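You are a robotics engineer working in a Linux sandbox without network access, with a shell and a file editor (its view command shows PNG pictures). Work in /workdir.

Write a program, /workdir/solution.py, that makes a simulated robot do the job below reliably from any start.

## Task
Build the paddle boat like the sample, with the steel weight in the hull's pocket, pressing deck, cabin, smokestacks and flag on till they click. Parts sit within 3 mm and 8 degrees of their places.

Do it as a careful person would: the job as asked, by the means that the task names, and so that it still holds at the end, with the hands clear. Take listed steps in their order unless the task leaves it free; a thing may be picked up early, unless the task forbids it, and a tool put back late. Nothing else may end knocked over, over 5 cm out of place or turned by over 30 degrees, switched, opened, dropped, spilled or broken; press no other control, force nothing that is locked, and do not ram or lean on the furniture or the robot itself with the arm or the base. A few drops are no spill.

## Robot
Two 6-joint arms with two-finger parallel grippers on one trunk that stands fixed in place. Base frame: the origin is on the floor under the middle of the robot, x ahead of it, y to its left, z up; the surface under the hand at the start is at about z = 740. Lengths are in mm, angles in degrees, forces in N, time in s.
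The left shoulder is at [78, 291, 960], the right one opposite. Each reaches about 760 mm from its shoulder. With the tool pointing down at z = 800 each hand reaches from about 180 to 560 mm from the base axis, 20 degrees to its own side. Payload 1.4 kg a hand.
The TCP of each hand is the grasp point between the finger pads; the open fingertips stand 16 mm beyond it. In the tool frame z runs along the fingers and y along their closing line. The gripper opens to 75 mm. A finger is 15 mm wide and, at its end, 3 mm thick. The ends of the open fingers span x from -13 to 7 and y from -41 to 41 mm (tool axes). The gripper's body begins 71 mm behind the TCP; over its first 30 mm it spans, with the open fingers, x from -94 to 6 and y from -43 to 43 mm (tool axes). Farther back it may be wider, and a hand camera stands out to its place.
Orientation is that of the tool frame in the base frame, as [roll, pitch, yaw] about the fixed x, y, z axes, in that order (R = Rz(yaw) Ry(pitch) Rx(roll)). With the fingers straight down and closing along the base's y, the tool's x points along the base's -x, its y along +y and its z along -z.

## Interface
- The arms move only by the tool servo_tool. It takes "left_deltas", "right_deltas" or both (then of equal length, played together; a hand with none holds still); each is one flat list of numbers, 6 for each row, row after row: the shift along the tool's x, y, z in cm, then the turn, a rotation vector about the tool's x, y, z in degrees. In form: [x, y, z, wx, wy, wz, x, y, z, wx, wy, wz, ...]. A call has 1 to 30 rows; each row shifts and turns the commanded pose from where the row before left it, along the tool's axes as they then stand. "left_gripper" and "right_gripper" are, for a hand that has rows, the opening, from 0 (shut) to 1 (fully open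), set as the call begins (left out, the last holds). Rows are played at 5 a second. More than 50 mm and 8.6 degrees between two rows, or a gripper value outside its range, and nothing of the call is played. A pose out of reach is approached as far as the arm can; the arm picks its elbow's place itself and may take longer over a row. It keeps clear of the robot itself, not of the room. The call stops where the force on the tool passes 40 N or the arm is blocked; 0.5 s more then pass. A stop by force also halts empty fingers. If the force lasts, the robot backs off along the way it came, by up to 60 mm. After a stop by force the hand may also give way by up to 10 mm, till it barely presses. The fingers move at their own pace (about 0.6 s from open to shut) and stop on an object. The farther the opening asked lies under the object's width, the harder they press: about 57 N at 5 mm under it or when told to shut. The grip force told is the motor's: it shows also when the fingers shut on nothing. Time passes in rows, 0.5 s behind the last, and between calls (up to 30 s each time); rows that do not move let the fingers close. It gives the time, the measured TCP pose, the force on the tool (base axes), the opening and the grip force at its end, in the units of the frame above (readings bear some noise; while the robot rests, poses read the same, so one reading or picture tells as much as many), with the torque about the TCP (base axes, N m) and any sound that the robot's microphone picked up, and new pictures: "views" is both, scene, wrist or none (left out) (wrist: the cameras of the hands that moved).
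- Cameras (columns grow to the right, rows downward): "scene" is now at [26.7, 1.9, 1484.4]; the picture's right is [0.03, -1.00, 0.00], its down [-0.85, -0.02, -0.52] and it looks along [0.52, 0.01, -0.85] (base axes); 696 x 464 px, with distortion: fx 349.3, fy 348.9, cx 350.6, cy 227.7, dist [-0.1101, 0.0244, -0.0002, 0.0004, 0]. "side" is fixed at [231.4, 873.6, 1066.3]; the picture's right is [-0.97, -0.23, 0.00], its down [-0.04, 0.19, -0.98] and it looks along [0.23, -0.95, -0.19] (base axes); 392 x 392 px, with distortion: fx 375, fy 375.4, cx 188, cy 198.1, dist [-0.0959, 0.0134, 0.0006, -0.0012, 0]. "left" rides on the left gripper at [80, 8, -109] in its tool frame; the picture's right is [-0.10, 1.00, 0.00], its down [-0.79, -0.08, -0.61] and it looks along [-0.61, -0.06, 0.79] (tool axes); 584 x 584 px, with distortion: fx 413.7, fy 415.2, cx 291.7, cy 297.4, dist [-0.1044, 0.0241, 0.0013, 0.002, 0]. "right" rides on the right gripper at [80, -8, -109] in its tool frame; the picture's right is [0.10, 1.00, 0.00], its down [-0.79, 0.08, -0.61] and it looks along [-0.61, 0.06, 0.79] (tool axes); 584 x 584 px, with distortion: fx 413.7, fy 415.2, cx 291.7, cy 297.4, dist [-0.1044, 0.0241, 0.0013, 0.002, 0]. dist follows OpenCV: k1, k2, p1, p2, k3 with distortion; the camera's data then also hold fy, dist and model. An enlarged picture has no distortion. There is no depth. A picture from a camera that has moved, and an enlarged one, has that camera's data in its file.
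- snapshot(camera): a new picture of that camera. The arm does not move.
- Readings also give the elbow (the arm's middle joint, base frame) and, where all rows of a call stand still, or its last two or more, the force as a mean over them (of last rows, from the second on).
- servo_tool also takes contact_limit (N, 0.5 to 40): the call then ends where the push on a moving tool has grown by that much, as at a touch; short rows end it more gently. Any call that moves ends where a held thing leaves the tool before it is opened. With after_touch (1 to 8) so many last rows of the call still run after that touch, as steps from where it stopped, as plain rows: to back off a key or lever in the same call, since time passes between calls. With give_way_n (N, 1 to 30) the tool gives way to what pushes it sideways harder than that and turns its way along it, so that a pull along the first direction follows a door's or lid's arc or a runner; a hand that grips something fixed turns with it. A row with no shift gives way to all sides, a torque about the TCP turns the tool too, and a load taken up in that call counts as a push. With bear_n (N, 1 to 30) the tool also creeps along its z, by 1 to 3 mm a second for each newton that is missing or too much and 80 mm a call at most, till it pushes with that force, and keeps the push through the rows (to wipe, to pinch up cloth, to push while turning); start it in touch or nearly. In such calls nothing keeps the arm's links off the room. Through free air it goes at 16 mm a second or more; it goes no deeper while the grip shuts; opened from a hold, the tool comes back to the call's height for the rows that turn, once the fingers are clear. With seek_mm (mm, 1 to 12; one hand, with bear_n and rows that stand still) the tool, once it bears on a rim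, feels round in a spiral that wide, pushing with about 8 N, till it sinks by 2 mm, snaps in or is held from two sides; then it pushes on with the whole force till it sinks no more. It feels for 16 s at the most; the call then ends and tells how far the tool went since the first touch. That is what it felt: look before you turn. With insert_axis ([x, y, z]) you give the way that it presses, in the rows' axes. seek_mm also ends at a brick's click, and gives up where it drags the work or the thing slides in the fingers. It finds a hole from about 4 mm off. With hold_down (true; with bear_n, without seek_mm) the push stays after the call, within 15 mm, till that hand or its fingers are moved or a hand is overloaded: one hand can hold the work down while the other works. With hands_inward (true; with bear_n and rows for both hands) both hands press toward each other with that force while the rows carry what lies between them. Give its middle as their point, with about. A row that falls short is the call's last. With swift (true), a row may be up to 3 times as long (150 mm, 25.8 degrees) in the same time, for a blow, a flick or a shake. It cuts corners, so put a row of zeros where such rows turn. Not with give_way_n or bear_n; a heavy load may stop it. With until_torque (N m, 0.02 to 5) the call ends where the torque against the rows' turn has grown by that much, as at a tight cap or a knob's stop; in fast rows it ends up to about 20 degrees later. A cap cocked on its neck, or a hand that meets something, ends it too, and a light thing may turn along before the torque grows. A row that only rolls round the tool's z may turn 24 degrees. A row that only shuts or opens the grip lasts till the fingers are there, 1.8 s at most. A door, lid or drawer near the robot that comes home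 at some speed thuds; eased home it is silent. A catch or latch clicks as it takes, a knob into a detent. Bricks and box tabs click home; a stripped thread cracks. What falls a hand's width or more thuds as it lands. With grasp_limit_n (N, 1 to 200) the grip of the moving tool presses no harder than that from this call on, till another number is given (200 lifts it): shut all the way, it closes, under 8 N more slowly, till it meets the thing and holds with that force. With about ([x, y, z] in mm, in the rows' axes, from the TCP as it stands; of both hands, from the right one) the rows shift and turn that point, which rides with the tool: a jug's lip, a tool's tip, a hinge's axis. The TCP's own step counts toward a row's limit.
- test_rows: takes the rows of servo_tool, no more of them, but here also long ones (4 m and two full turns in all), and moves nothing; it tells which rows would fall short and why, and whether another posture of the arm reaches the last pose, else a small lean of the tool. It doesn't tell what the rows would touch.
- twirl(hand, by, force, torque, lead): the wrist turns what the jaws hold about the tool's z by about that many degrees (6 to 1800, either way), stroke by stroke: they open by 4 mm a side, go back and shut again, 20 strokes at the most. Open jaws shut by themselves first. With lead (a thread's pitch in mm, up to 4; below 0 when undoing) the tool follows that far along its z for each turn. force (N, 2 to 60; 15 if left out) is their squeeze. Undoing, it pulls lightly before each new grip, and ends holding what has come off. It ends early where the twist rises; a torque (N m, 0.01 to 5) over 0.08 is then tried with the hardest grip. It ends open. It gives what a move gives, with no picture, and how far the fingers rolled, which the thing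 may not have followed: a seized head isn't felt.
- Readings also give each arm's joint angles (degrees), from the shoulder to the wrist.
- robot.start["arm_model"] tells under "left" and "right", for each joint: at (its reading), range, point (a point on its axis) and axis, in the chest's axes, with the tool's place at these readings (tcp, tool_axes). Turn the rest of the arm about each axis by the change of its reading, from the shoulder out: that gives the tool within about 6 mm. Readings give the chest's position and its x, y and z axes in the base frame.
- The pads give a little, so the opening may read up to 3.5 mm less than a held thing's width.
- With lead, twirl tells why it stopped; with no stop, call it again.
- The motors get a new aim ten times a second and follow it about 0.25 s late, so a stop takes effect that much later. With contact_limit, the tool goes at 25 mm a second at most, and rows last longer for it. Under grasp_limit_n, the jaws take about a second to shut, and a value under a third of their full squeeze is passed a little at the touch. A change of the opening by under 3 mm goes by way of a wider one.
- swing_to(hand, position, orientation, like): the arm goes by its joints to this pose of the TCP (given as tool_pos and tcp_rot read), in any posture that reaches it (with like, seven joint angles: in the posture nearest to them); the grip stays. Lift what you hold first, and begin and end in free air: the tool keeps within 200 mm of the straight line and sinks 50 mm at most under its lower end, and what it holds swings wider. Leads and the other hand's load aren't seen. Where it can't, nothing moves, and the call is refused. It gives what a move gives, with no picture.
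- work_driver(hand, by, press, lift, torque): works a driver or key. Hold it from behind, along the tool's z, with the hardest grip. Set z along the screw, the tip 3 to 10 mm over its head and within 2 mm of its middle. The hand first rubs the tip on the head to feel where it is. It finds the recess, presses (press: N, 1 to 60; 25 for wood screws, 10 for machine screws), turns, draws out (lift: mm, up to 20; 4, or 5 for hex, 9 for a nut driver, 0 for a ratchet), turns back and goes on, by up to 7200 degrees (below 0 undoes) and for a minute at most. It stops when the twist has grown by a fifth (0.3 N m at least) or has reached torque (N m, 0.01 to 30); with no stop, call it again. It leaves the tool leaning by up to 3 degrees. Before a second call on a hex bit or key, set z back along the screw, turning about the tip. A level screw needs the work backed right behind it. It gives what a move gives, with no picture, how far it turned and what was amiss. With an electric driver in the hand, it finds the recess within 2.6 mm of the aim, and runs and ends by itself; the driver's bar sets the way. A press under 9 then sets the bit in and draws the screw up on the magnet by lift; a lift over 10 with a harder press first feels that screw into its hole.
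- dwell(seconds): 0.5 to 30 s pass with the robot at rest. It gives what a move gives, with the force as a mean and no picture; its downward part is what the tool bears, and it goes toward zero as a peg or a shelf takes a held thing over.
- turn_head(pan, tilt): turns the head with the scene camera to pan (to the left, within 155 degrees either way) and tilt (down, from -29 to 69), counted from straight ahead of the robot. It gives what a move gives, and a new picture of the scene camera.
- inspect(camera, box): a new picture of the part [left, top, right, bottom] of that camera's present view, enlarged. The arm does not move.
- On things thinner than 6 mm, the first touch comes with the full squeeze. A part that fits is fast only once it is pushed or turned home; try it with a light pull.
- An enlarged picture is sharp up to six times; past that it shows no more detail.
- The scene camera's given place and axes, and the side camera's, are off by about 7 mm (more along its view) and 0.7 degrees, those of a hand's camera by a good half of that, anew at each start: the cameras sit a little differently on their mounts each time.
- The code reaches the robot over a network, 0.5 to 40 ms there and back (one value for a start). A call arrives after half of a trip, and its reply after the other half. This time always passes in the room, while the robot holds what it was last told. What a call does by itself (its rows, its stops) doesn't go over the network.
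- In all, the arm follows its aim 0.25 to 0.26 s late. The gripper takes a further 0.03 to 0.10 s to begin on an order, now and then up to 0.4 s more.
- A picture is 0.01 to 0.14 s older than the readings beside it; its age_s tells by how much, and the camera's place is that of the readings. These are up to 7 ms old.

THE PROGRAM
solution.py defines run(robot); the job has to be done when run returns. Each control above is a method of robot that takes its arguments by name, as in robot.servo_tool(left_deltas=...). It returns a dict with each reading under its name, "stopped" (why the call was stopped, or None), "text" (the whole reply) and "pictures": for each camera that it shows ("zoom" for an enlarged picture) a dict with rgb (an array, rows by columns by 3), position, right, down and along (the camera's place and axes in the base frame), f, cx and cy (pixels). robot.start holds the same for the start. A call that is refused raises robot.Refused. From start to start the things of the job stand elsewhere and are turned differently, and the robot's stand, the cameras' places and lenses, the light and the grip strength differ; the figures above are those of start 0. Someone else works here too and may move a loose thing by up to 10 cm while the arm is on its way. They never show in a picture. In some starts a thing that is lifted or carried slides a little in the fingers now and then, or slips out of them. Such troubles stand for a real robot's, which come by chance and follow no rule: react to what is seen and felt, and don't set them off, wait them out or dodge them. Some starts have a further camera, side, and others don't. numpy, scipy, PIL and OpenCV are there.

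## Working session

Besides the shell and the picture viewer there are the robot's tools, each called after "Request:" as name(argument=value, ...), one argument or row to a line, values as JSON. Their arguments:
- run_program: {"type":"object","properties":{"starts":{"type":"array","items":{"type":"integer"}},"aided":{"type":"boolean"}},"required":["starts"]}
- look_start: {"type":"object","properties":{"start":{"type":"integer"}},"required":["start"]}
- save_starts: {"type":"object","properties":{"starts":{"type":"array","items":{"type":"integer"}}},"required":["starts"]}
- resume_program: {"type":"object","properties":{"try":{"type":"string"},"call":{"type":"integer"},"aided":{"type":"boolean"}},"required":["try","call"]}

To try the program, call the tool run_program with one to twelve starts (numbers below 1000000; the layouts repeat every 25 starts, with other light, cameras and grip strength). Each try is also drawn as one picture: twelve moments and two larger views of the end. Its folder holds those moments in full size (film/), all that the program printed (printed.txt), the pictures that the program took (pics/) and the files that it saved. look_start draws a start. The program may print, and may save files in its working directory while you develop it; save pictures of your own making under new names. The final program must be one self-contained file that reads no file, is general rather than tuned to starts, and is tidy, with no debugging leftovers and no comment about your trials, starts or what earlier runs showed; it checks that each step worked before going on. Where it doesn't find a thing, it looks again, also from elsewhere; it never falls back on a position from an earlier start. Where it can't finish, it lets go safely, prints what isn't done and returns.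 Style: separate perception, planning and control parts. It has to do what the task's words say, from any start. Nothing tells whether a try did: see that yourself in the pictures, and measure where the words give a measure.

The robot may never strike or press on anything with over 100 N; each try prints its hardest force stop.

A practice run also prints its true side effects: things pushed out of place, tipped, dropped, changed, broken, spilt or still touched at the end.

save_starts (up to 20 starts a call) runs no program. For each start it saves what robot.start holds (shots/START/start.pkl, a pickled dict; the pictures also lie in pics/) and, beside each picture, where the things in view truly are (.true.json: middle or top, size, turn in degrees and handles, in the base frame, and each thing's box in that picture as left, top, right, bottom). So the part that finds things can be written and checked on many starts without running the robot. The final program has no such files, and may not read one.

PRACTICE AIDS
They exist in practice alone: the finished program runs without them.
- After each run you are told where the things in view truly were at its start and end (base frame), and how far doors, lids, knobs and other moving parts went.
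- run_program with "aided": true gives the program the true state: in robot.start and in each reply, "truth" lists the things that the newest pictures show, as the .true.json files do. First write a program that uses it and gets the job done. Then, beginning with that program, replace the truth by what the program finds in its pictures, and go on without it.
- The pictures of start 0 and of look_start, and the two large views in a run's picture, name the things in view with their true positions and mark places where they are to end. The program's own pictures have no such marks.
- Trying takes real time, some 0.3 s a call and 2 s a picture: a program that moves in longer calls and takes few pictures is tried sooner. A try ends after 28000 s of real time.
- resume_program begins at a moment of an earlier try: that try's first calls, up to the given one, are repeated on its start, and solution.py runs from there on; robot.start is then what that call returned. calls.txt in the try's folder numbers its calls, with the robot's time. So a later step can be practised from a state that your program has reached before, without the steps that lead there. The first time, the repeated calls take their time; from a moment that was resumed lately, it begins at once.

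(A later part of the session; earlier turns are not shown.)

```bash
cd /workdir && ls -la . dev && wc -l dev/*.py
```

```text
.:
total 176
drwxr-xr-x  8 agent agent  4096 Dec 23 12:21 .
drwxr-xr-x 22 root  root   4096 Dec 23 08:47 ..
-rw-r--r--  1 agent agent 27297 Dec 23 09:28 all_truth.txt
-rw-r--r--  1 agent agent 54143 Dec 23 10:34 cal.pkl
drwxr-xr-x  3 agent agent  4096 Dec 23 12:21 dev
-rw-r--r--  1 agent agent   926 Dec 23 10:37 fing.pkl
-rw-r--r--  1 agent agent   617 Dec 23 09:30 mont.py
drwxr-xr-x  2 agent agent  4096 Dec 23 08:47 pics
drwxr-xr-x 19 agent agent  4096 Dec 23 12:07 runs
drwxr-xr-x 27 agent agent  4096 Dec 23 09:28 shots
-rw-r--r--  1 agent agent   958 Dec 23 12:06 solution.py
drwxr-xr-x  3 agent agent  4096 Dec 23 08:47 start0
-rw-r--r--  1 agent agent   823 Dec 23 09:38 t1.py
-rw-r--r--  1 agent agent   425 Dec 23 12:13 t10.py
-rw-r--r--  1 agent agent  1817 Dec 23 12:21 t11.py
-rw-r--r--  1 agent agent  1562 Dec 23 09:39 t2.py
-rw-r--r--  1 agent agent   981 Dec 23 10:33 t3.py
-rw-r--r--  1 agent agent  1505 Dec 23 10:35 t4.py
-rw-r--r--  1 agent agent  3417 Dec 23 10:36 t5.py
-rw-r--r--  1 agent agent  1244 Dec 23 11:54 t6.py
-rw-r--r--  1 agent agent   374 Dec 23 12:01 t7.py
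-rw-r--r--  1 agent agent  2080 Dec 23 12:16 t8.py
-rw-r--r--  1 agent agent   428 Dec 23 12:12 t9.py
drwxr-xr-x  2 agent agent  4096 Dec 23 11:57 v

dev:
total 144
drwxr-xr-x 3 agent agent  4096 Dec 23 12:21 .
drwxr-xr-x 8 agent agent  4096 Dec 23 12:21 ..
drwxr-xr-x 2 agent agent  4096 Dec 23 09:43 __pycache__
-rw-r--r-- 1 agent agent  8655 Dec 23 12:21 arm.py
-rw-r--r-- 1 agent agent  1518 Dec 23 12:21 devlog.py
-rw-r--r-- 1 agent agent  3022 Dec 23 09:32 explore.py
-rw-r--r-- 1 agent agent 12565 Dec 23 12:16 fit.py
-rw-r--r-- 1 agent agent  1974 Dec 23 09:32 geom.py
-rw-r--r-- 1 agent agent  7131 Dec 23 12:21 kin.py
-rw-r--r-- 1 agent agent  1025 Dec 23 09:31 kin0.py
-rw-r--r-- 1 agent agent 11057 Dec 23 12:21 models.py
-rw-r--r-- 1 agent agent 16607 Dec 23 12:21 plan.py
-rw-r--r-- 1 agent agent  5606 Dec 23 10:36 pm.py
-rw-r--r-- 1 agent agent  3509 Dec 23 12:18 scene.py
-rw-r--r-- 1 agent agent 12621 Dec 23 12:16 see.py
-rw-r--r-- 1 agent agent  8678 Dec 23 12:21 shapes.py
-rw-r--r-- 1 agent agent  3830 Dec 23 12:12 tools0.py
-rw-r--r-- 1 agent agent   796 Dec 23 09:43 truth.py
  180 dev/arm.py
   23 dev/devlog.py
   52 dev/explore.py
  249 dev/fit.py
   78 dev/geom.py
  156 dev/kin.py
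   21 dev/kin0.py
  219 dev/models.py
  321 dev/plan.py
   85 dev/pm.py
   84 dev/scene.py
  231 dev/see.py
  175 dev/shapes.py
   59 dev/tools0.py
   18 dev/truth.py
 1951 total
```

```bash
cd /workdir && cat dev/geom.py dev/kin.py dev/shapes.py
```

```text
import numpy as np
import cv2


def rotvec(v):
    """Rotation matrix of a rotation vector in radians."""
    return cv2.Rodrigues(np.asarray(v, float))[0]


def logrot(R):
    """Rotation vector (radians) of a rotation matrix."""
    w = np.array([R[2, 1] - R[1, 2], R[0, 2] - R[2, 0], R[1, 0] - R[0, 1]]) / 2
    s, c = np.linalg.norm(w), (np.trace(R) - 1) / 2
    if s > 1e-6:
        return w * np.arctan2(s, c) / s
    return w if c > 0 else cv2.Rodrigues(np.ascontiguousarray(R))[0].ravel()


def frame(R=None, p=(0, 0, 0)):
    M = np.eye(4)
    if R is not None:
        M[:3, :3] = R
    M[:3, 3] = p
    return M


def shift(x=0.0, y=0.0, z=0.0):
    return frame(None, (x, y, z))


def turn(axis, degrees):
    """Frame turned about its x (0), y (1) or z (2) axis."""
    c, s = np.cos(np.radians(degrees)), np.sin(np.radians(degrees))
    i, j = (axis + 1) % 3, (axis + 2) % 3
    M = np.eye(4)
    M[i, i], M[i, j], M[j, i], M[j, j] = c, -s, s, c
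    return M


def inverse(M):
    return frame(M[:3, :3].T, -M[:3, :3].T @ M[:3, 3])


def apply(M, points):
    return np.asarray(points, float) @ M[:3, :3].T + M[:3, 3]


def unit(v):
    v = np.asarray(v, float)
    return v / np.maximum(np.linalg.norm(v, axis=-1, keepdims=True), 1e-12)


def twist(v):
    """Frame of a step (x, y, z in mm, then a rotation vector in degrees)."""
    return frame(rotvec(np.radians(v[3:])), v[:3])


def untwist(M):
    return np.r_[M[:3, 3], np.degrees(logrot(M[:3, :3]))]


def gap(A, B):
    """Distance (mm) and angle (degrees) between two frames."""
    v = untwist(inverse(A) @ B)
    return np.linalg.norm(v[:3]), np.linalg.norm(v[3:])


def blend(A, B, t):
    """Frame on the straight way from A to B."""
    return frame(A[:3, :3] @ rotvec(t * logrot(A[:3, :3].T @ B[:3, :3])), A[:3, 3] + t * (B[:3, 3] - A[:3, 3]))


def heading(M):
    return np.degrees(np.arctan2(M[1, 0], M[0, 0]))


def wrap(a, period=360.0):
    return (a + period / 2) % period - period / 2
import numpy as np
from geom import *

HANDS = ("left", "right")
SIDE = {"left": -1.0, "right": 1.0}
JOINT_LOW = np.array([-148.0, -88.0, 24.0, -88.0, 2.0, -118.0])
JOINT_HIGH = np.array([173.0, 118.0, 175.0, 88.0, 178.0, 118.0])
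UPPER_ARM, FOREARM, FOREARM_BEND = 264.0, np.hypot(245.0, 60.0), np.degrees(np.arctan2(60.0, 245.0))
WRIST_LINK, TOOL_LENGTH, TOOL_CRANK = 74.0, 166.3, 44.0
TOOL_DOWN = np.diag([-1.0, 1.0, -1.0, 1.0])


def arm_root(hand):
    return np.array([60.0, -300.0 * SIDE[hand], 960.0])


def arm_links(hand, q):
    """Frames behind each of the six joints, then the tool's frame."""
    s = SIDE[hand]
    steps = (frame(None, arm_root(hand)) @ turn(2, s * q[0]),
             shift(20.0) @ turn(1, q[1]),
             shift(z=UPPER_ARM) @ turn(1, q[2] - 90),
             shift(245.0, 0, 60.0) @ turn(1, q[3] - 90),
             shift(z=-WRIST_LINK) @ turn(0, -s * (q[4] - 90)),
             turn(2, -s * q[5]),
             shift(-TOOL_CRANK, 0, -TOOL_LENGTH) @ TOOL_DOWN)
    links, M = [], np.eye(4)
    for step in steps:
        M = M @ step
        links.append(M)
    return links


def forward(hand, q):
    return arm_links(hand, q)[-1]


def solve_arm(hand, tools):
    """Joint angles for one tool frame or a stack of them; NaN where the arm is too short."""
    tools = np.asarray(tools)
    s = SIDE[hand]
    x, z, p = tools[..., :3, 0], tools[..., :3, 2], tools[..., :3, 3]
    w = p - TOOL_CRANK * x - TOOL_LENGTH * z - arm_root(hand)
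    azimuth = np.arctan2(w[..., 1], w[..., 0])
    out = np.stack([np.cos(azimuth), np.sin(azimuth), 0 * azimuth], -1)
    across = np.stack([-np.sin(azimuth), np.cos(azimuth), 0 * azimuth], -1)
    lean = np.arctan2((z * out).sum(-1), -z[..., 2])
    swing = np.arcsin(np.clip((z * across).sum(-1), -1, 1))
    ahead = out * np.cos(lean)[..., None] + np.sin(lean)[..., None] * np.array([0, 0, 1.0])
    roll = np.arctan2((x * np.cross(z, ahead)).sum(-1), -(x * ahead).sum(-1))
    r = np.hypot(w[..., 0], w[..., 1]) - 20.0 - WRIST_LINK * np.sin(lean)
    h = w[..., 2] + WRIST_LINK * np.cos(lean)
    with np.errstate(invalid="ignore"):
        bend = np.arccos((r * r + h * h - UPPER_ARM ** 2 - FOREARM ** 2) / (2 * UPPER_ARM * FOREARM))
    shoulder = np.degrees(np.arctan2(r, h) - np.arctan2(FOREARM * np.sin(bend), UPPER_ARM + FOREARM * np.cos(bend)))
    elbow = np.degrees(bend) + FOREARM_BEND
    return np.stack([s * np.degrees(azimuth), shoulder, elbow, 180 - np.degrees(lean) - shoulder - elbow,
                     90 - s * np.degrees(swing), -s * np.degrees(roll)], -1)


def joint_margin(q):
    """Degrees left to the nearest joint limit; very negative out of reach."""
    return np.nan_to_num(np.minimum(q - JOINT_LOW, JOINT_HIGH - q), nan=-999.0).min(-1)


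def joint_axes(hand, links):
    s = SIDE[hand]
    axes = [s * links[0][:3, 2], links[1][:3, 1], links[2][:3, 1], links[3][:3, 1], -s * links[4][:3, 0], -s * links[5][:3, 2]]
    return np.array(axes), np.array([link[:3, 3] for link in links[:6]])


def jacobian(hand, q, point):
    """Shift (mm) of a point in the tool's frame, and turn (degrees), for a degree at each joint; in the base's axes."""
    links = arm_links(hand, q)
    axes, origins = joint_axes(hand, links)
    return np.vstack([np.radians(np.cross(axes, apply(links[-1], point) - origins)).T, axes.T])


STIFFNESS = np.radians([80.0, 80.0, 80.0, 10.0, 10.0, 10.0])    # N m for each degree between command and joint
DEAD_BAND = np.array([0.25, 0.8, 0.65, 0.48, 0.42, 0.43])       # degrees of command that friction swallows
BACKLASH = np.array([0.155, 0.04, 0.015, 0.03, 0.07, 0.07])
FLEX = np.array([0.0, 0.045, 0.03, 0.25, 0.7, 0.0])             # degrees of unread sag for each N m
MASSES = ((1, 1.3, (0, 0, 132)), (2, 1.0, (125, 0, 45)), (3, 0.45, (30, 0, -55)), (4, 0.4, (0, 0, 0)), (5, 0.7, (0, 0, -70)))
# Balls that cover the arm down to the gripper's body: link, middle, radius.
ARM_BALLS = ([(1, (0, 0, z), 55) for z in (0, 70, 140, 200, 264)]
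             + [(2, (x, 0, 60 * x / 245), 48) for x in (60, 120, 185, 245)]
             + [(3, (20, 0, -74), 42), (3, (95, 0, -74), 34), (5, (0, 0, -45), 42)])


def sag(hand, q):
    links = arm_links(hand, q)
    axes, origins = joint_axes(hand, links)
    load = np.zeros(6)
    for link, mass, middle in MASSES:
        lever = apply(links[link], middle) - origins[:link + 1]
        load[:link + 1] += 9.81e-3 * mass * (lever[:, 0] * axes[:link + 1, 1] - lever[:, 1] * axes[:link + 1, 0])
    return FLEX * load


def push_offset(hand, q, point, force):
    """How far the joints' commands must lie beyond the joints for a point of the tool to push with a force."""
    return np.degrees(jacobian(hand, q, point)[:3].T @ force) / 1000.0 / STIFFNESS


def arm_balls(hand, q):
    links = arm_links(hand, q)
    return np.array([apply(links[link], middle) for link, middle, _ in ARM_BALLS]), np.array([b[2] for b in ARM_BALLS], float)


class ArmModel:
    """Where the hand and its camera truly are for given readings, learnt from the camera's sightings of the boats.

    The unknowns are the joints' offsets, the error in the shoulder's place and that in the camera's mount."""

    def __init__(self, hand, base, mount):
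        self.hand, self.base, self.rated_mount = hand, base, mount
        self.errors = np.r_[np.zeros(10), -1.0, np.zeros(7)]
        self.covariance = np.diag(np.r_[0.4, 0.4, 0.4, 3, 3, 3, 12, 12, 10, 0.5, 0.5, 0.8, 0.6, 0.6, 0.8, 0.15, 0.15, 0.15] ** 2)

    def footing(self, errors=None):
        errors = self.errors if errors is None else errors
        root = shift(*arm_root(self.hand))
        return self.base @ root @ twist(errors[6:12]) @ inverse(root)

    @property
    def mount(self):
        return self.rated_mount @ twist(self.errors[12:])

    def tool(self, q):
        return self.footing() @ forward(self.hand, q + self.errors[:6] + sag(self.hand, q))

    def rough_joints(self, tools):
        return solve_arm(self.hand, inverse(self.footing()) @ tools) - self.errors[:6]

    def joints(self, tool):
        q = self.rough_joints(tool)
        return q - sag(self.hand, q)

    def expect(self, q):
        """The camera's pose, its covariance, and how it changes with each unknown."""
        bent = q + sag(self.hand, q)

        def camera(errors):
            return self.footing(errors) @ forward(self.hand, bent + errors[:6]) @ self.rated_mount @ twist(errors[12:])

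        M = camera(self.errors)
        J = np.array([untwist(inverse(M) @ camera(self.errors + step)) for step in 0.01 * np.eye(18)]).T / 0.01
        return M, J @ self.covariance @ J.T + np.diag([0.6, 0.6, 0.6, 0.15, 0.15, 0.15]) ** 2, J

    def learn(self, q, seen, covariance):
        """Takes in a camera pose that was fitted with the expected one as its prior."""
        M, expected, J = self.expect(q)
        gain = self.covariance @ J.T @ np.linalg.inv(expected)
        self.errors = self.errors + gain @ untwist(inverse(M) @ seen)
        self.covariance = self.covariance - gain @ (expected - covariance) @ gain.T
        self.covariance += np.diag(np.r_[[0.02] * 6, [0.15] * 3, [0.02] * 3, [0.0] * 6] ** 2)
from functools import cached_property, lru_cache
import numpy as np
from scipy.spatial import ConvexHull
from geom import *

COLOURS = ("blue", "yellow", "red", "orange", "green", "black", "navy", "white", "steel", "wood", "grey")
BLUE, YELLOW, RED, ORANGE, GREEN, BLACK, NAVY, WHITE, STEEL, WOOD, GREY = range(len(COLOURS))


class Shape:
    """A thing as convex solids, which hide what lies behind them, and as points on its edges."""

    def __init__(self, spacing=2.0):
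        self.spacing = spacing
        self.solids, self._edges = [], []

    def solid(self, corners, colour):
        corners = np.asarray(corners, float)
        hull = ConvexHull(corners)
        planes = hull.equations[np.unique(hull.equations.round(4), axis=0, return_index=True)[1]]
        corners = corners[hull.vertices]
        centre = (corners.min(0) + corners.max(0)) / 2
        self.solids.append((planes, corners, colour, centre, np.linalg.norm(corners - centre, axis=1).max()))

    def edge(self, a, b, normal_a, normal_b, colour, mark=False, count=None):
        """An edge between two faces; a mark is one that shows even where they lie flush."""
        a, b = np.asarray(a, float), np.asarray(b, float)
        length = np.linalg.norm(b - a)
        count = count or max(1, round(length / self.spacing))
        for t in (np.arange(count) + 0.5) / count:
            self._edges.append(np.r_[a + t * (b - a), (b - a) / length, unit(normal_a), unit(normal_b),
                                     colour, mark, length / count])

    def rim(self, outline, z, colour, up=1.0, outward=1.0):
        """The edges of a level, counter-clockwise outline between a level face and upright walls."""
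        for a, b in zip(outline, np.roll(outline, -1, 0)):
            self.edge([*a, z], [*b, z], [0, 0, up], outward * np.array([b[1] - a[1], a[0] - b[0], 0]), colour)

    def corners(self, outline, low, high, colour):
        for a, b, c in zip(np.roll(outline, 1, 0), outline, np.roll(outline, -1, 0)):
            self.edge([*b, low], [*b, high], [b[1] - a[1], a[0] - b[0], 0], [c[1] - b[1], b[0] - c[0], 0], colour)

    def slab(self, outline, low, high, colour):
        self.solid([[*p, z] for p in outline for z in (low, high)], colour)

    def prism(self, outline, low, high, colour, rooted=False):
        """An upright convex prism; a rooted one grows out of a face below it."""
        self.slab(outline, low, high, colour)
        self.rim(outline, high, colour)
        self.rim(outline, low, colour, up=1.0 if rooted else -1.0)
        self.corners(outline, low, high, colour)

    def lathe(self, profile, colour, place=np.eye(4), rooted=False, hollow=False, sides=24):
        """A round body from its convex (radius, height) profile, bottom to top, or round the section of a ring."""
        profile = np.asarray(profile, float)
        R = place[:3, :3]
        angles = np.arange(sides + 1) * 2 * np.pi / sides
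        swell = 2 / (1 + np.cos(np.pi / sides))

        def at(p, a, k=1.0):
            return apply(place, [k * p[0] * np.cos(a), k * p[0] * np.sin(a), p[1]])

        def facing(n, a):
            return R @ [n[0] * np.cos(a), n[0] * np.sin(a), n[1]]

        steps = np.diff(np.vstack([profile, profile[:1]]) if hollow else profile, axis=0)
        normals = list(unit(np.c_[steps[:, 1], -steps[:, 0]]))
        around = normals[-1:] + normals if hollow else [(0, 1.0 if rooted else -1.0)] + normals + [(0, 1.0)]
        half = np.pi / sides
        for i, p in enumerate(profile):
            for a in angles[:-1]:
                k = 1 / np.cos(half)
                self.edge(at(p, a - half, k), at(p, a + half, k), facing(around[i], a), facing(around[i + 1], a), colour, count=1)
                if i < len(steps) and abs(normals[i][0]) > 0.1:
                    self.edge(at(p, a, swell), at(p + steps[i], a, swell), facing(normals[i], a - half),
                              facing(normals[i], a + half), colour)
        if hollow:
            for i in range(0, sides, 2):
                self.solid([at(p, a) for p in profile for a in angles[i:i + 3]], colour)
        else:
            self.solid([at(p, a) for p in profile for a in angles[:-1]], colour)

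    def polyhedron(self, corners, colour):
        """A convex body with all its sharp edges."""
        corners = np.asarray(corners, float)
        self.solid(corners, colour)
        hull = ConvexHull(corners)
        for i, others in enumerate(hull.neighbors):
            for j in others[others > i]:
                na, nb = hull.equations[i, :3], hull.equations[j, :3]
                if na @ nb < 0.9999:
                    a, b = corners[np.intersect1d(hull.simplices[i], hull.simplices[j])]
                    self.edge(a, b, na, nb, colour)

    def disc(self, place, radius, colour):
        """A round spot of colour on a face."""
        ring = [apply(place, [radius * np.cos(a), radius * np.sin(a), 0]) for a in np.arange(13) * np.pi / 6]
        for a, b in zip(ring, ring[1:]):
            self.edge(a, b, place[:3, 2], place[:3, 2], colour, mark=True, count=1)
        self.solid([p + h * place[:3, 2] for p in ring[:-1] for h in (-0.2, 0.05)], colour)

    def add(self, other, place):
        for _, corners, colour, _, _ in other.solids:
            self.solid(apply(place, corners), colour)
        edges = np.array(other._edges).reshape(-1, 15)
        edges[:, :12] = (edges[:, :12].reshape(-1, 3) @ place[:3, :3].T).reshape(-1, 12)
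        edges[:, :3] += place[:3, 3]
        self._edges += list(edges)

    def done(self):
        E = np.array(self._edges).reshape(-1, 15)
        self.points, self.tangents, self.normal_a, self.normal_b = E[:, :3], E[:, 3:6], E[:, 6:9], E[:, 9:12]
        self.colours, self.lengths = E[:, 12].astype(int), E[:, 14]
        self.sharp = (E[:, 13] > 0) | ((self.normal_a * self.normal_b).sum(1) < 0.8)
        self.vertices = np.vstack([s[1] for s in self.solids])
        self.low, self.high = self.vertices.min(0), self.vertices.max(0)
        self.centre = (self.low + self.high) / 2
        self.radius = np.linalg.norm(self.vertices - self.centre, axis=1).max()
        self.centres, self.radii = np.array([s[3] for s in self.solids]), np.array([s[4] for s in self.solids])
        return self

    def cast(self, origin, rays):
        """How far each unit ray goes till it meets the shape, and the colour that it meets."""
        depth, colour = np.full(len(rays), np.inf), np.full(len(rays), -1)
        towards = self.centres - origin
        near = (towards ** 2).sum(1) - (rays @ towards.T) ** 2 < self.radii ** 2
        for k in np.flatnonzero(near.any(0)):
            planes, index = self.solids[k][0], np.flatnonzero(near[:, k])
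            slope = rays[index] @ planes[:, :3].T
            t = -(planes[:, :3] @ origin + planes[:, 3]) / np.where(np.abs(slope) < 1e-9, 1e-9, slope)
            enter, leave = np.where(slope < 0, t, -np.inf).max(1), np.where(slope < 0, np.inf, t).min(1)
            hit = (enter < leave) & (enter > 0) & (enter < depth[index])
            depth[index[hit]], colour[index[hit]] = enter[hit], self.solids[k][2]
        return depth, colour

    @cached_property
    def skin(self):
        """Points all over the surface, about 2 mm apart."""
        points = []
        for solid in self.solids:
            for triangle in solid[1][ConvexHull(solid[1]).simplices]:
                sides = np.linalg.norm(np.roll(triangle, 1, 0) - np.roll(triangle, 2, 0), axis=1)
                tip, a, b = np.roll(triangle, -sides.argmin(), 0)
                u, v = np.meshgrid(*[np.linspace(0, 1, int(n / 1.8) + 2) for n in (sides.max(), sides.min())])
                points.append((tip + u[..., None] * (a - tip + v[..., None] * (b - a))).reshape(-1, 3))
        return thinned(np.vstack([self.vertices] + points), 2.0)


def thinned(points, spacing):
    cells = np.floor(points / spacing).astype(np.int64) @ [1, 4096, 4096 ** 2]
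    return points[np.unique(cells, return_index=True)[1]]


def merged(pieces):
    """One shape out of (shape, place) pairs."""
    whole = Shape()
    for shape, place in pieces:
        whole.add(shape, place)
    return whole.done()


def rectangle(x0, x1, y0, y1):
    return np.array([[x0, y0], [x1, y0], [x1, y1], [x0, y1]], float)


def inset(outline, by):
    """A counter-clockwise outline moved inward."""
    steps = np.roll(outline, -1, 0) - outline
    after = unit(np.c_[-steps[:, 1], steps[:, 0]])
    before = np.roll(after, 1, 0)
    return outline + by * (before + after) / (1 + (before * after).sum(1))[:, None]


def peg(radius, low, high, bevel):
    return [(radius, low), (radius, high - bevel[1]), (radius - bevel[0], high)]
```

```bash
cd /workdir && cat dev/models.py dev/scene.py
```

```text
from dataclasses import dataclass
from shapes import *

# All places are in the hull's frame: origin on the board under its middle, x to the bow, y away from the robot.
BOARD_HEIGHT = 752.0
BOARD, TABLE = (-371.0, 383.0, -135.0, 119.5), (-393.0, 490.0, -178.0, 170.0)
TABLE_TOP = -12.0
STAND = (-400.0, 157.0, -385.0, 385.0, 865.0, 915.0)    # the robot's own plate, in the base frame
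SAMPLE = shift(249.0, 70.0)
HALF_OUTLINE = np.array([(-77, 21), (-69, 29), (23, 29), (51, 21), (71, 8), (77, 2)], float)
OUTLINE = np.vstack([HALF_OUTLINE * [1, -1], HALF_OUTLINE[::-1]])
AXLE_X = -19.0


def hull_shape():
    shape, inner = Shape(3.0), inset(OUTLINE, 3.0)
    foot, floor, notch, flare, top = 0.6, 3.4, 16.6, 25.0, 27.6
    shape.slab(OUTLINE, foot, floor, BLUE)
    shape.rim(OUTLINE, foot, BLUE, up=-1.0)
    shape.corners(OUTLINE, foot, top, BLUE)
    shape.rim(inner, floor, BLUE, outward=-1.0)
    for a, b, c, d in zip(OUTLINE, np.roll(OUTLINE, -1, 0), np.roll(inner, -1, 0), inner):
        normal = np.array([b[1] - a[1], a[0] - b[0], 0])
        if a[1] != b[1]:
            shape.slab([a, b, c, d], foot, top, BLUE)
            shape.edge([*a, top], [*b, top], [0, 0, 1], normal, BLUE)
            shape.edge([*d, top], [*c, top], [0, 0, 1], -normal, BLUE)
            continue
        shape.slab(rectangle(AXLE_X - 4, AXLE_X + 4, a[1], d[1]), foot, notch, BLUE)
        for ends in ((a, d), (b, c)):
            side = np.sign(ends[0][0] - AXLE_X)
            cut = [(AXLE_X + 7.3 * side, top), (AXLE_X + 4 * side, flare), (AXLE_X + 4 * side, notch), (AXLE_X, notch)]
            shape.solid([[x, end[1], z] for end in ends
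                         for x, z in cut[:2] + [(cut[1][0], foot), (end[0], foot), (end[0], top)]], BLUE)
            for end, facing in zip(ends, (normal, -normal)):
                for (x0, z0), (x1, z1) in zip([(end[0], top)] + cut, cut):
                    shape.edge([x0, end[1], z0], [x1, end[1], z1], [side * (z1 - z0), 0, side * (x0 - x1)], facing, BLUE)
    bracket = np.array([(23.4, -12.4), (23.4, 12.4), (12.3, 12.4), (12.3, 9.7), (20.7, 9.7), (20.7, -9.7),
                        (12.3, -9.7), (12.3, -12.4)])
    for side in (-1, 1):
        shape.rim(bracket * side + [AXLE_X, 0], 7.3, BLUE)
        for wall in (rectangle(20.7, 23.4, -12.4, 12.4), rectangle(12.3, 20.7, 9.7, 12.4), rectangle(12.3, 20.7, -12.4, -9.7)):
            shape.slab(wall * side + [AXLE_X, 0], foot, 7.3, BLUE)
        shape.slab(rectangle(77.5, 84, -14, 14) * side, 0, 8, WOOD)
        for x in (-56, 14):
            shape.slab(rectangle(x - 9, x + 9, 29.5 * side, 36.5 * side), 0, 8, WOOD)
    return shape.done()


def weight_shape():
    shape = Shape()
    shape.prism(rectangle(-20, 20, -9, 9), -5.5, 5.5, STEEL)
    return shape.done()


def axle_shape():
    shape = Shape(2.5)
    shape.lathe([(3, -32), (3, 32)], STEEL, turn(0, -90), sides=16)
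    for end in (turn(0, -90), turn(0, 90)):
        shape.lathe([(18, 32), (18, 34)], RED, end, sides=32)
        shape.lathe([(18, 44), (18, 46)], RED, end, sides=32)
        shape.solid(apply(end, [[16 * np.cos(a), 16 * np.sin(a), z] for a in np.arange(8) * np.pi / 4 for z in (32, 46)]), RED)
    return shape.done()


def deck_shape():
    shape = Shape(3.0)
    shape.prism(OUTLINE, -2, 0, WHITE)
    shape.slab(inset(OUTLINE, 3.5), -6, -2, WHITE)
    shape.prism(rectangle(-28.8, 14.8, -13.9, 13.9), 0, 11.7, WHITE, rooted=True)
    shape.lathe(peg(3.9, 0, 17.7, (1.1, 1.5)), WHITE, shift(-59), rooted=True, sides=16)
    shape.lathe(peg(3.0, 0, 8.8, (1.1, 1.5)), WHITE, shift(45), rooted=True, sides=16)
    return shape.done()


def ring_shape():
    shape = Shape()
    shape.lathe([(12, -5), (14, -3), (14, 3), (12, 5), (7.5, 5), (5.5, 3), (5.5, -3), (7.5, -5)], ORANGE, hollow=True, sides=32)
    return shape.done()


def cabin_shape():
    shape = Shape(2.5)
    shape.prism(rectangle(-25.9, 25.9, -18, 18), 0.4, 21.8, YELLOW)
    shape.prism(rectangle(-28, 28, -20, 20), 21.8, 23.7, YELLOW)
    for side in (-1, 1):
        shape.lathe(peg(3.9, 23.7, 32.2, (1.15, 2.1)), YELLOW, shift(15 * side), rooted=True, sides=12)
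        for x in (-14, 0, 14):
            shape.disc(shift(x, 18.4 * side, 13.1) @ turn(0, -90 * side), 4.65, NAVY)
        for y in (-7, 7):
            shape.disc(shift(26.3 * side, y, 13.1) @ turn(1, 90 * side), 4.65, NAVY)
    return shape.done()


def stack_shape():
    shape = Shape()
    shape.lathe([(8.9, 0.1), (8.9, 21.9)], RED, sides=32)
    shape.lathe([(9.47, 21.9), (9.47, 26.7), (9.1, 27.05)], BLACK, sides=32)
    return shape.done()


def flag_shape():
    shape = Shape()
    shape.lathe([(8.05, 0.1), (8.05, 14.9)], WHITE)
    shape.lathe(peg(2.0, 14.9, 47, (0.8, 1.0)), WHITE, rooted=True, sides=16)
    shape.polyhedron([[x, y, z] for y in (-1, 1) for x, z in ((1.5, 29.1), (1.5, 45.1), (21.3, 38.1))], GREEN)
    return shape.done()


def fittings_shape():
    """The low things that are fixed to the board, and the next kit's board."""
    shape = Shape()
    shape.slab(rectangle(TABLE[0] - 60, TABLE[0], *BOARD[2:]), TABLE_TOP, 0, WOOD)
    for x in (-296, -272):
        shape.slab(rectangle(x - 2.5, x + 2.5, -97, -3), 0, 3, WOOD)
    shape.slab(rectangle(272, 279, -63, -56), 0, 7, WOOD)
    shape.slab(rectangle(233, 305, -1, 17), 0, 0.2, WHITE)
    return shape.done()


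# A finger's sections along the tool's z: z, front x, back x, and inner and outer y beyond half the opening.
FINGER = np.array([(-60, 8.3, -92.8, 2.8, 23.6), (-50, 7.9, -66.1, 2.1, 21.4), (-35, 7.5, -46.9, 1.2, 15.5),
                   (-20, 7.3, -35.2, 0.76, 9.2), (-8, 6.8, -25.4, 0.3, 5.75), (2, 6.9, -17.3, -0.1, 4.2),
                   (10, 7.0, -10.6, 0.0, 2.7), (15.8, 5.7, -5.1, 0.0, 2.5)])


def finger_shape(side):
    shape = Shape()
    rings = [np.array([[front, side * inner, z], [front, side * outer, z], [back, side * outer, z], [back, side * inner, z]])
             for z, front, back, inner, outer in FINGER]
    for a, b in zip(rings, rings[1:]):
        shape.solid(np.vstack([a, b]), GREY)
        faces = [np.array([a[k - 1], a[k], b[k], b[k - 1]]) for k in range(4)]
        normals = [np.cross(f[2] - f[0], f[3] - f[1]) for f in faces]
        normals = [n * np.sign(n @ (f.mean(0) - np.vstack([a, b]).mean(0))) for n, f in zip(normals, faces)]
        for k in range(4):
            shape.edge(a[k], b[k], normals[k], normals[(k + 1) % 4], GREY, count=6)
            if b is rings[-1]:
                shape.edge(b[k - 1], b[k], normals[k], [0, 0, 1], GREY, count=3)
    return shape.done()


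def turns(axis, step):
    return [turn(axis, a) for a in range(0, 360, step)]


UPRIGHT = np.eye(4)


@dataclass
class Hold:
    """A place on a part for the two pads."""
    headings: tuple     # of the closing line, from the part's y
    width: float
    band: tuple         # the heights between which the pads touch
    tips: float         # the height that the fingertips reach down to
    x: float = 0.0
    cost: float = 0.0
    firm: bool = True   # false where the hold only serves to move the part to a better place


@dataclass(eq=False)
class Kind:
    """What the parts of one kind share."""
    name: str
    shape: Shape
    twins: np.ndarray               # the turns that leave it the same
    rests: tuple = (UPRIGHT,)       # the ways in which it can lie
    folds: int = 1                  # how often its outline repeats in a full turn when upright; 0 if it is round
    spot: tuple = ()                # the colour that it is found by, and the middle of that colour
    areas: tuple = ()               # the least and the most of that colour that shows, in square millimetres
    faces: tuple = ()               # for pale parts: rest, outline and middle of the face that is then on top
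    tries: int = 3                  # how many guesses at a sighting are worth refining
    holds: tuple = ()
    lead: float = 0.0               # the depth of its fit
    clicks: bool = False

    def headings(self, rest):
        folds = self.folds if rest is UPRIGHT else 1
        return range(0, 360 // folds, 15) if folds else [0]

    def lean(self, M):
        """The angle between a pose and the nearest way to lie flat."""
        ups = np.array([rest[2, :3] for rest in self.rests]) @ self.twins[:, :3, :3]
        return np.degrees(np.arccos(min(1.0, (ups @ M[2, :3]).max())))


def both(first, second):
    return np.array([a @ b for a in first for b in second])


ALL_ROUND = tuple(range(0, 360, 15))
HULL, FITTINGS = hull_shape(), fittings_shape()
FINGERS = {side: finger_shape(side) for side in (-1, 1)}
WEIGHT = Kind("steel weight", weight_shape(), both(turns(2, 180), turns(0, 180)), (UPRIGHT, turn(0, 90)), 2, tries=4,
              faces=((UPRIGHT, rectangle(-20, 20, -9, 9), (0, 0, 5.5)), (turn(0, 90), rectangle(-20, 20, -5.5, 5.5), (0, 9, 0))),
              holds=(Hold((0,), 18, (-5.5, 5.5), -2.5), Hold((90,), 40, (-5.5, 5.5), 0.7, cost=0.5),
                     Hold((90,), 40, (-5.5, 5.5), -3.0, cost=0.3)), lead=4.0)
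AXLE = Kind("paddle wheel axle", axle_shape(), both(turns(2, 180), turns(1, 10)), spot=(RED, (0, 39, 0)),
            areas=(250, 1500), tries=2, holds=(Hold((90,), 6, (-1, 1), -3.8),), lead=11.0)
DECK = Kind("deck", deck_shape(), UPRIGHT[None], faces=((UPRIGHT, OUTLINE, (0, 0, 0)),),
            holds=(Hold((0, 180), 28, (0, 11), 2.6, -7), Hold((90, 270), 44, (0, 11), 2.6, -7),
                   Hold(ALL_ROUND, 8, (0, 16), 3.0, -59, 2.5, False)), lead=4.0, clicks=True)
RING = Kind("life ring", ring_shape(), both(turns(0, 180), turns(2, 15)), folds=0, spot=(ORANGE, (0, 0, 0)),
            areas=(150, 1100), holds=(Hold((0,), 28, (-3, 3), -2.4),), lead=18.0)
CABIN = Kind("cabin", cabin_shape(), np.array(turns(2, 180)), (UPRIGHT, turn(0, 85), turn(1, 85)), 2,
             spot=(YELLOW, (0, 0, 14)), areas=(500, 4000),
             holds=(Hold((0,), 40, (21, 24), 11.0), Hold((90,), 56, (21, 24), 13.0, cost=0.3),
                    Hold(ALL_ROUND, 8, (24, 30), 26.0, 15, 2.5, False)), lead=12.0, clicks=True)
STACK = Kind("smokestack", stack_shape(), np.array(turns(2, 15)), (UPRIGHT, turn(1, 88.7)), 0, spot=(RED, (0, 0, 10)),
             areas=(25, 600), holds=(Hold((0,), 19, (0, 27), 9.0), Hold((0,), 19, (0, 27), 16.0, cost=0.4)), lead=8.5, clicks=True)
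FLAG = Kind("flag", flag_shape(), UPRIGHT[None], (UPRIGHT,) + tuple(turn(1, 90) @ turn(2, a) for a in (-70, 70, 180)),
            spot=(GREEN, (8, 0, 37.5)), areas=(8, 260), tries=8, holds=(Hold(ALL_ROUND, 16, (0, 15), 3.0),), lead=9.0, clicks=True)
DECK_TOP, ROOF_TOP = 30.0, 54.0
BUILD_ORDER = [(WEIGHT, shift(AXLE_X, 0, 8.5)), (AXLE, shift(AXLE_X, 0, 20)), (DECK, shift(z=DECK_TOP)),
               (RING, shift(-59, 0, DECK_TOP + 5)), (CABIN, shift(-7, 0, DECK_TOP)), (STACK, shift(-22, 0, ROOF_TOP)),
               (STACK, shift(8, 0, ROOF_TOP)), (FLAG, shift(45, 0, DECK_TOP))]
SAMPLE_BOAT = merged([(HULL, SAMPLE)] + [(kind.shape, SAMPLE @ seat) for kind, seat in BUILD_ORDER[1:]])
EMPTY_HULL = Kind("hull", HULL, UPRIGHT[None], spot=(BLUE, (-5, 0, 14)), areas=(3000, 13000))
from fit import *
from models import *
from kin import *


def within(box, points, margin=0.0):
    x, y = points[..., 0], points[..., 1]
    return (x > box[0] - margin) & (x < box[1] + margin) & (y > box[2] - margin) & (y < box[3] + margin)


def ground(points, margin=0.0):
    """Height of the board or the table under each point."""
    return np.where(within(BOARD, points, margin), 0.0, TABLE_TOP)


class Part:
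    def __init__(self, kind, pose, score=1.0):
        self.kind, self.pose, self.score = kind, pose, score

    @property
    def middle(self):
        return apply(self.pose, self.kind.shape.centre)

    def body(self):
        return Body(self.kind.shape, [self.pose], matched=False)


class Scene:
    """What is known of the bench: the robot's base in the hull's frame, the loose parts and the boat so far."""

    def __init__(self, base):
        self.base, self.loose, self.built = base, [], []
        self.boat = HULL

    def set_built(self, parts):
        self.built = list(parts)
        self.boat = merged([(HULL, UPRIGHT)] + [(part.kind.shape, part.pose) for part in self.built])

    def bodies(self, without=None, matched=False):
        """All that can show in a picture; the two boats can serve to place the camera."""
        return ([Body(self.boat, [UPRIGHT], matched), Body(SAMPLE_BOAT, [UPRIGHT], matched), Body(FITTINGS, [UPRIGHT], False)]
                + [part.body() for part in self.loose if part is not without])

    def robot_body(self, joints):
        """The robot's stand and arms, as far as they hide the bench from the head."""
        shape = Shape()
        shape.slab(rectangle(*STAND[:4]), *STAND[4:], GREY)
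        cube = np.array([(x, y, z) for x in (-1, 1) for y in (-1, 1) for z in (-1, 1)])
        for hand, q in joints.items():
            balls = [middle + 0.65 * radius * cube for middle, radius in zip(*arm_balls(hand, q))]
            for a, b in zip(balls, balls[1:]):
                shape.solid(np.vstack([a, b]), GREY)
        return Body(shape.done(), [self.base], matched=False)


def resting(shape, M, level=None):
    """The poses in which a shape with this turn and middle can lie: flat, or leaning over the board's edge."""
    middle = apply(M, shape.centre)
    if level is not None:
        return [shift(z=level - apply(M, shape.vertices)[:, 2].min()) @ M]
    skin = apply(M, shape.skin[::1 + len(shape.skin) // 1500]) - middle
    low = skin[skin[:, 2] < skin[:, 2].min() + 2.5]
    on_board = within(BOARD, low + middle)
    poses = []
    if on_board.any() and within(BOARD, middle, 6.0):
        poses += resting(shape, M, 0.0)
    if not within(BOARD, low + middle, -6.0).any():
        poses += resting(shape, M, TABLE_TOP)
    if on_board.all() or not on_board.any():
        return poses or resting(shape, M, TABLE_TOP)
    x, y, _ = middle + low[~on_board].mean(0)
    outward = np.array([(-1, 0, 0), (1, 0, 0), (0, -1, 0), (0, 1, 0)])[
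        np.argmax([BOARD[0] - x, x - BOARD[1], BOARD[2] - y, y - BOARD[3]])]
    if (low[on_board] @ outward).max() < 12:
        axis = np.cross([0, 0, 1], outward)
        for angle in np.arange(4, 46, 2):
            R = rotvec(np.radians(angle) * axis)
            points = skin @ R.T + middle
            floor = ground(points)
            rise = floor - points[:, 2]
            if floor[rise.argmax()] < 0:
                poses.append(frame(R, middle + [0, 0, rise.max()]) @ shift(*-middle) @ M)
                break
    return poses or resting(shape, M, TABLE_TOP)
```

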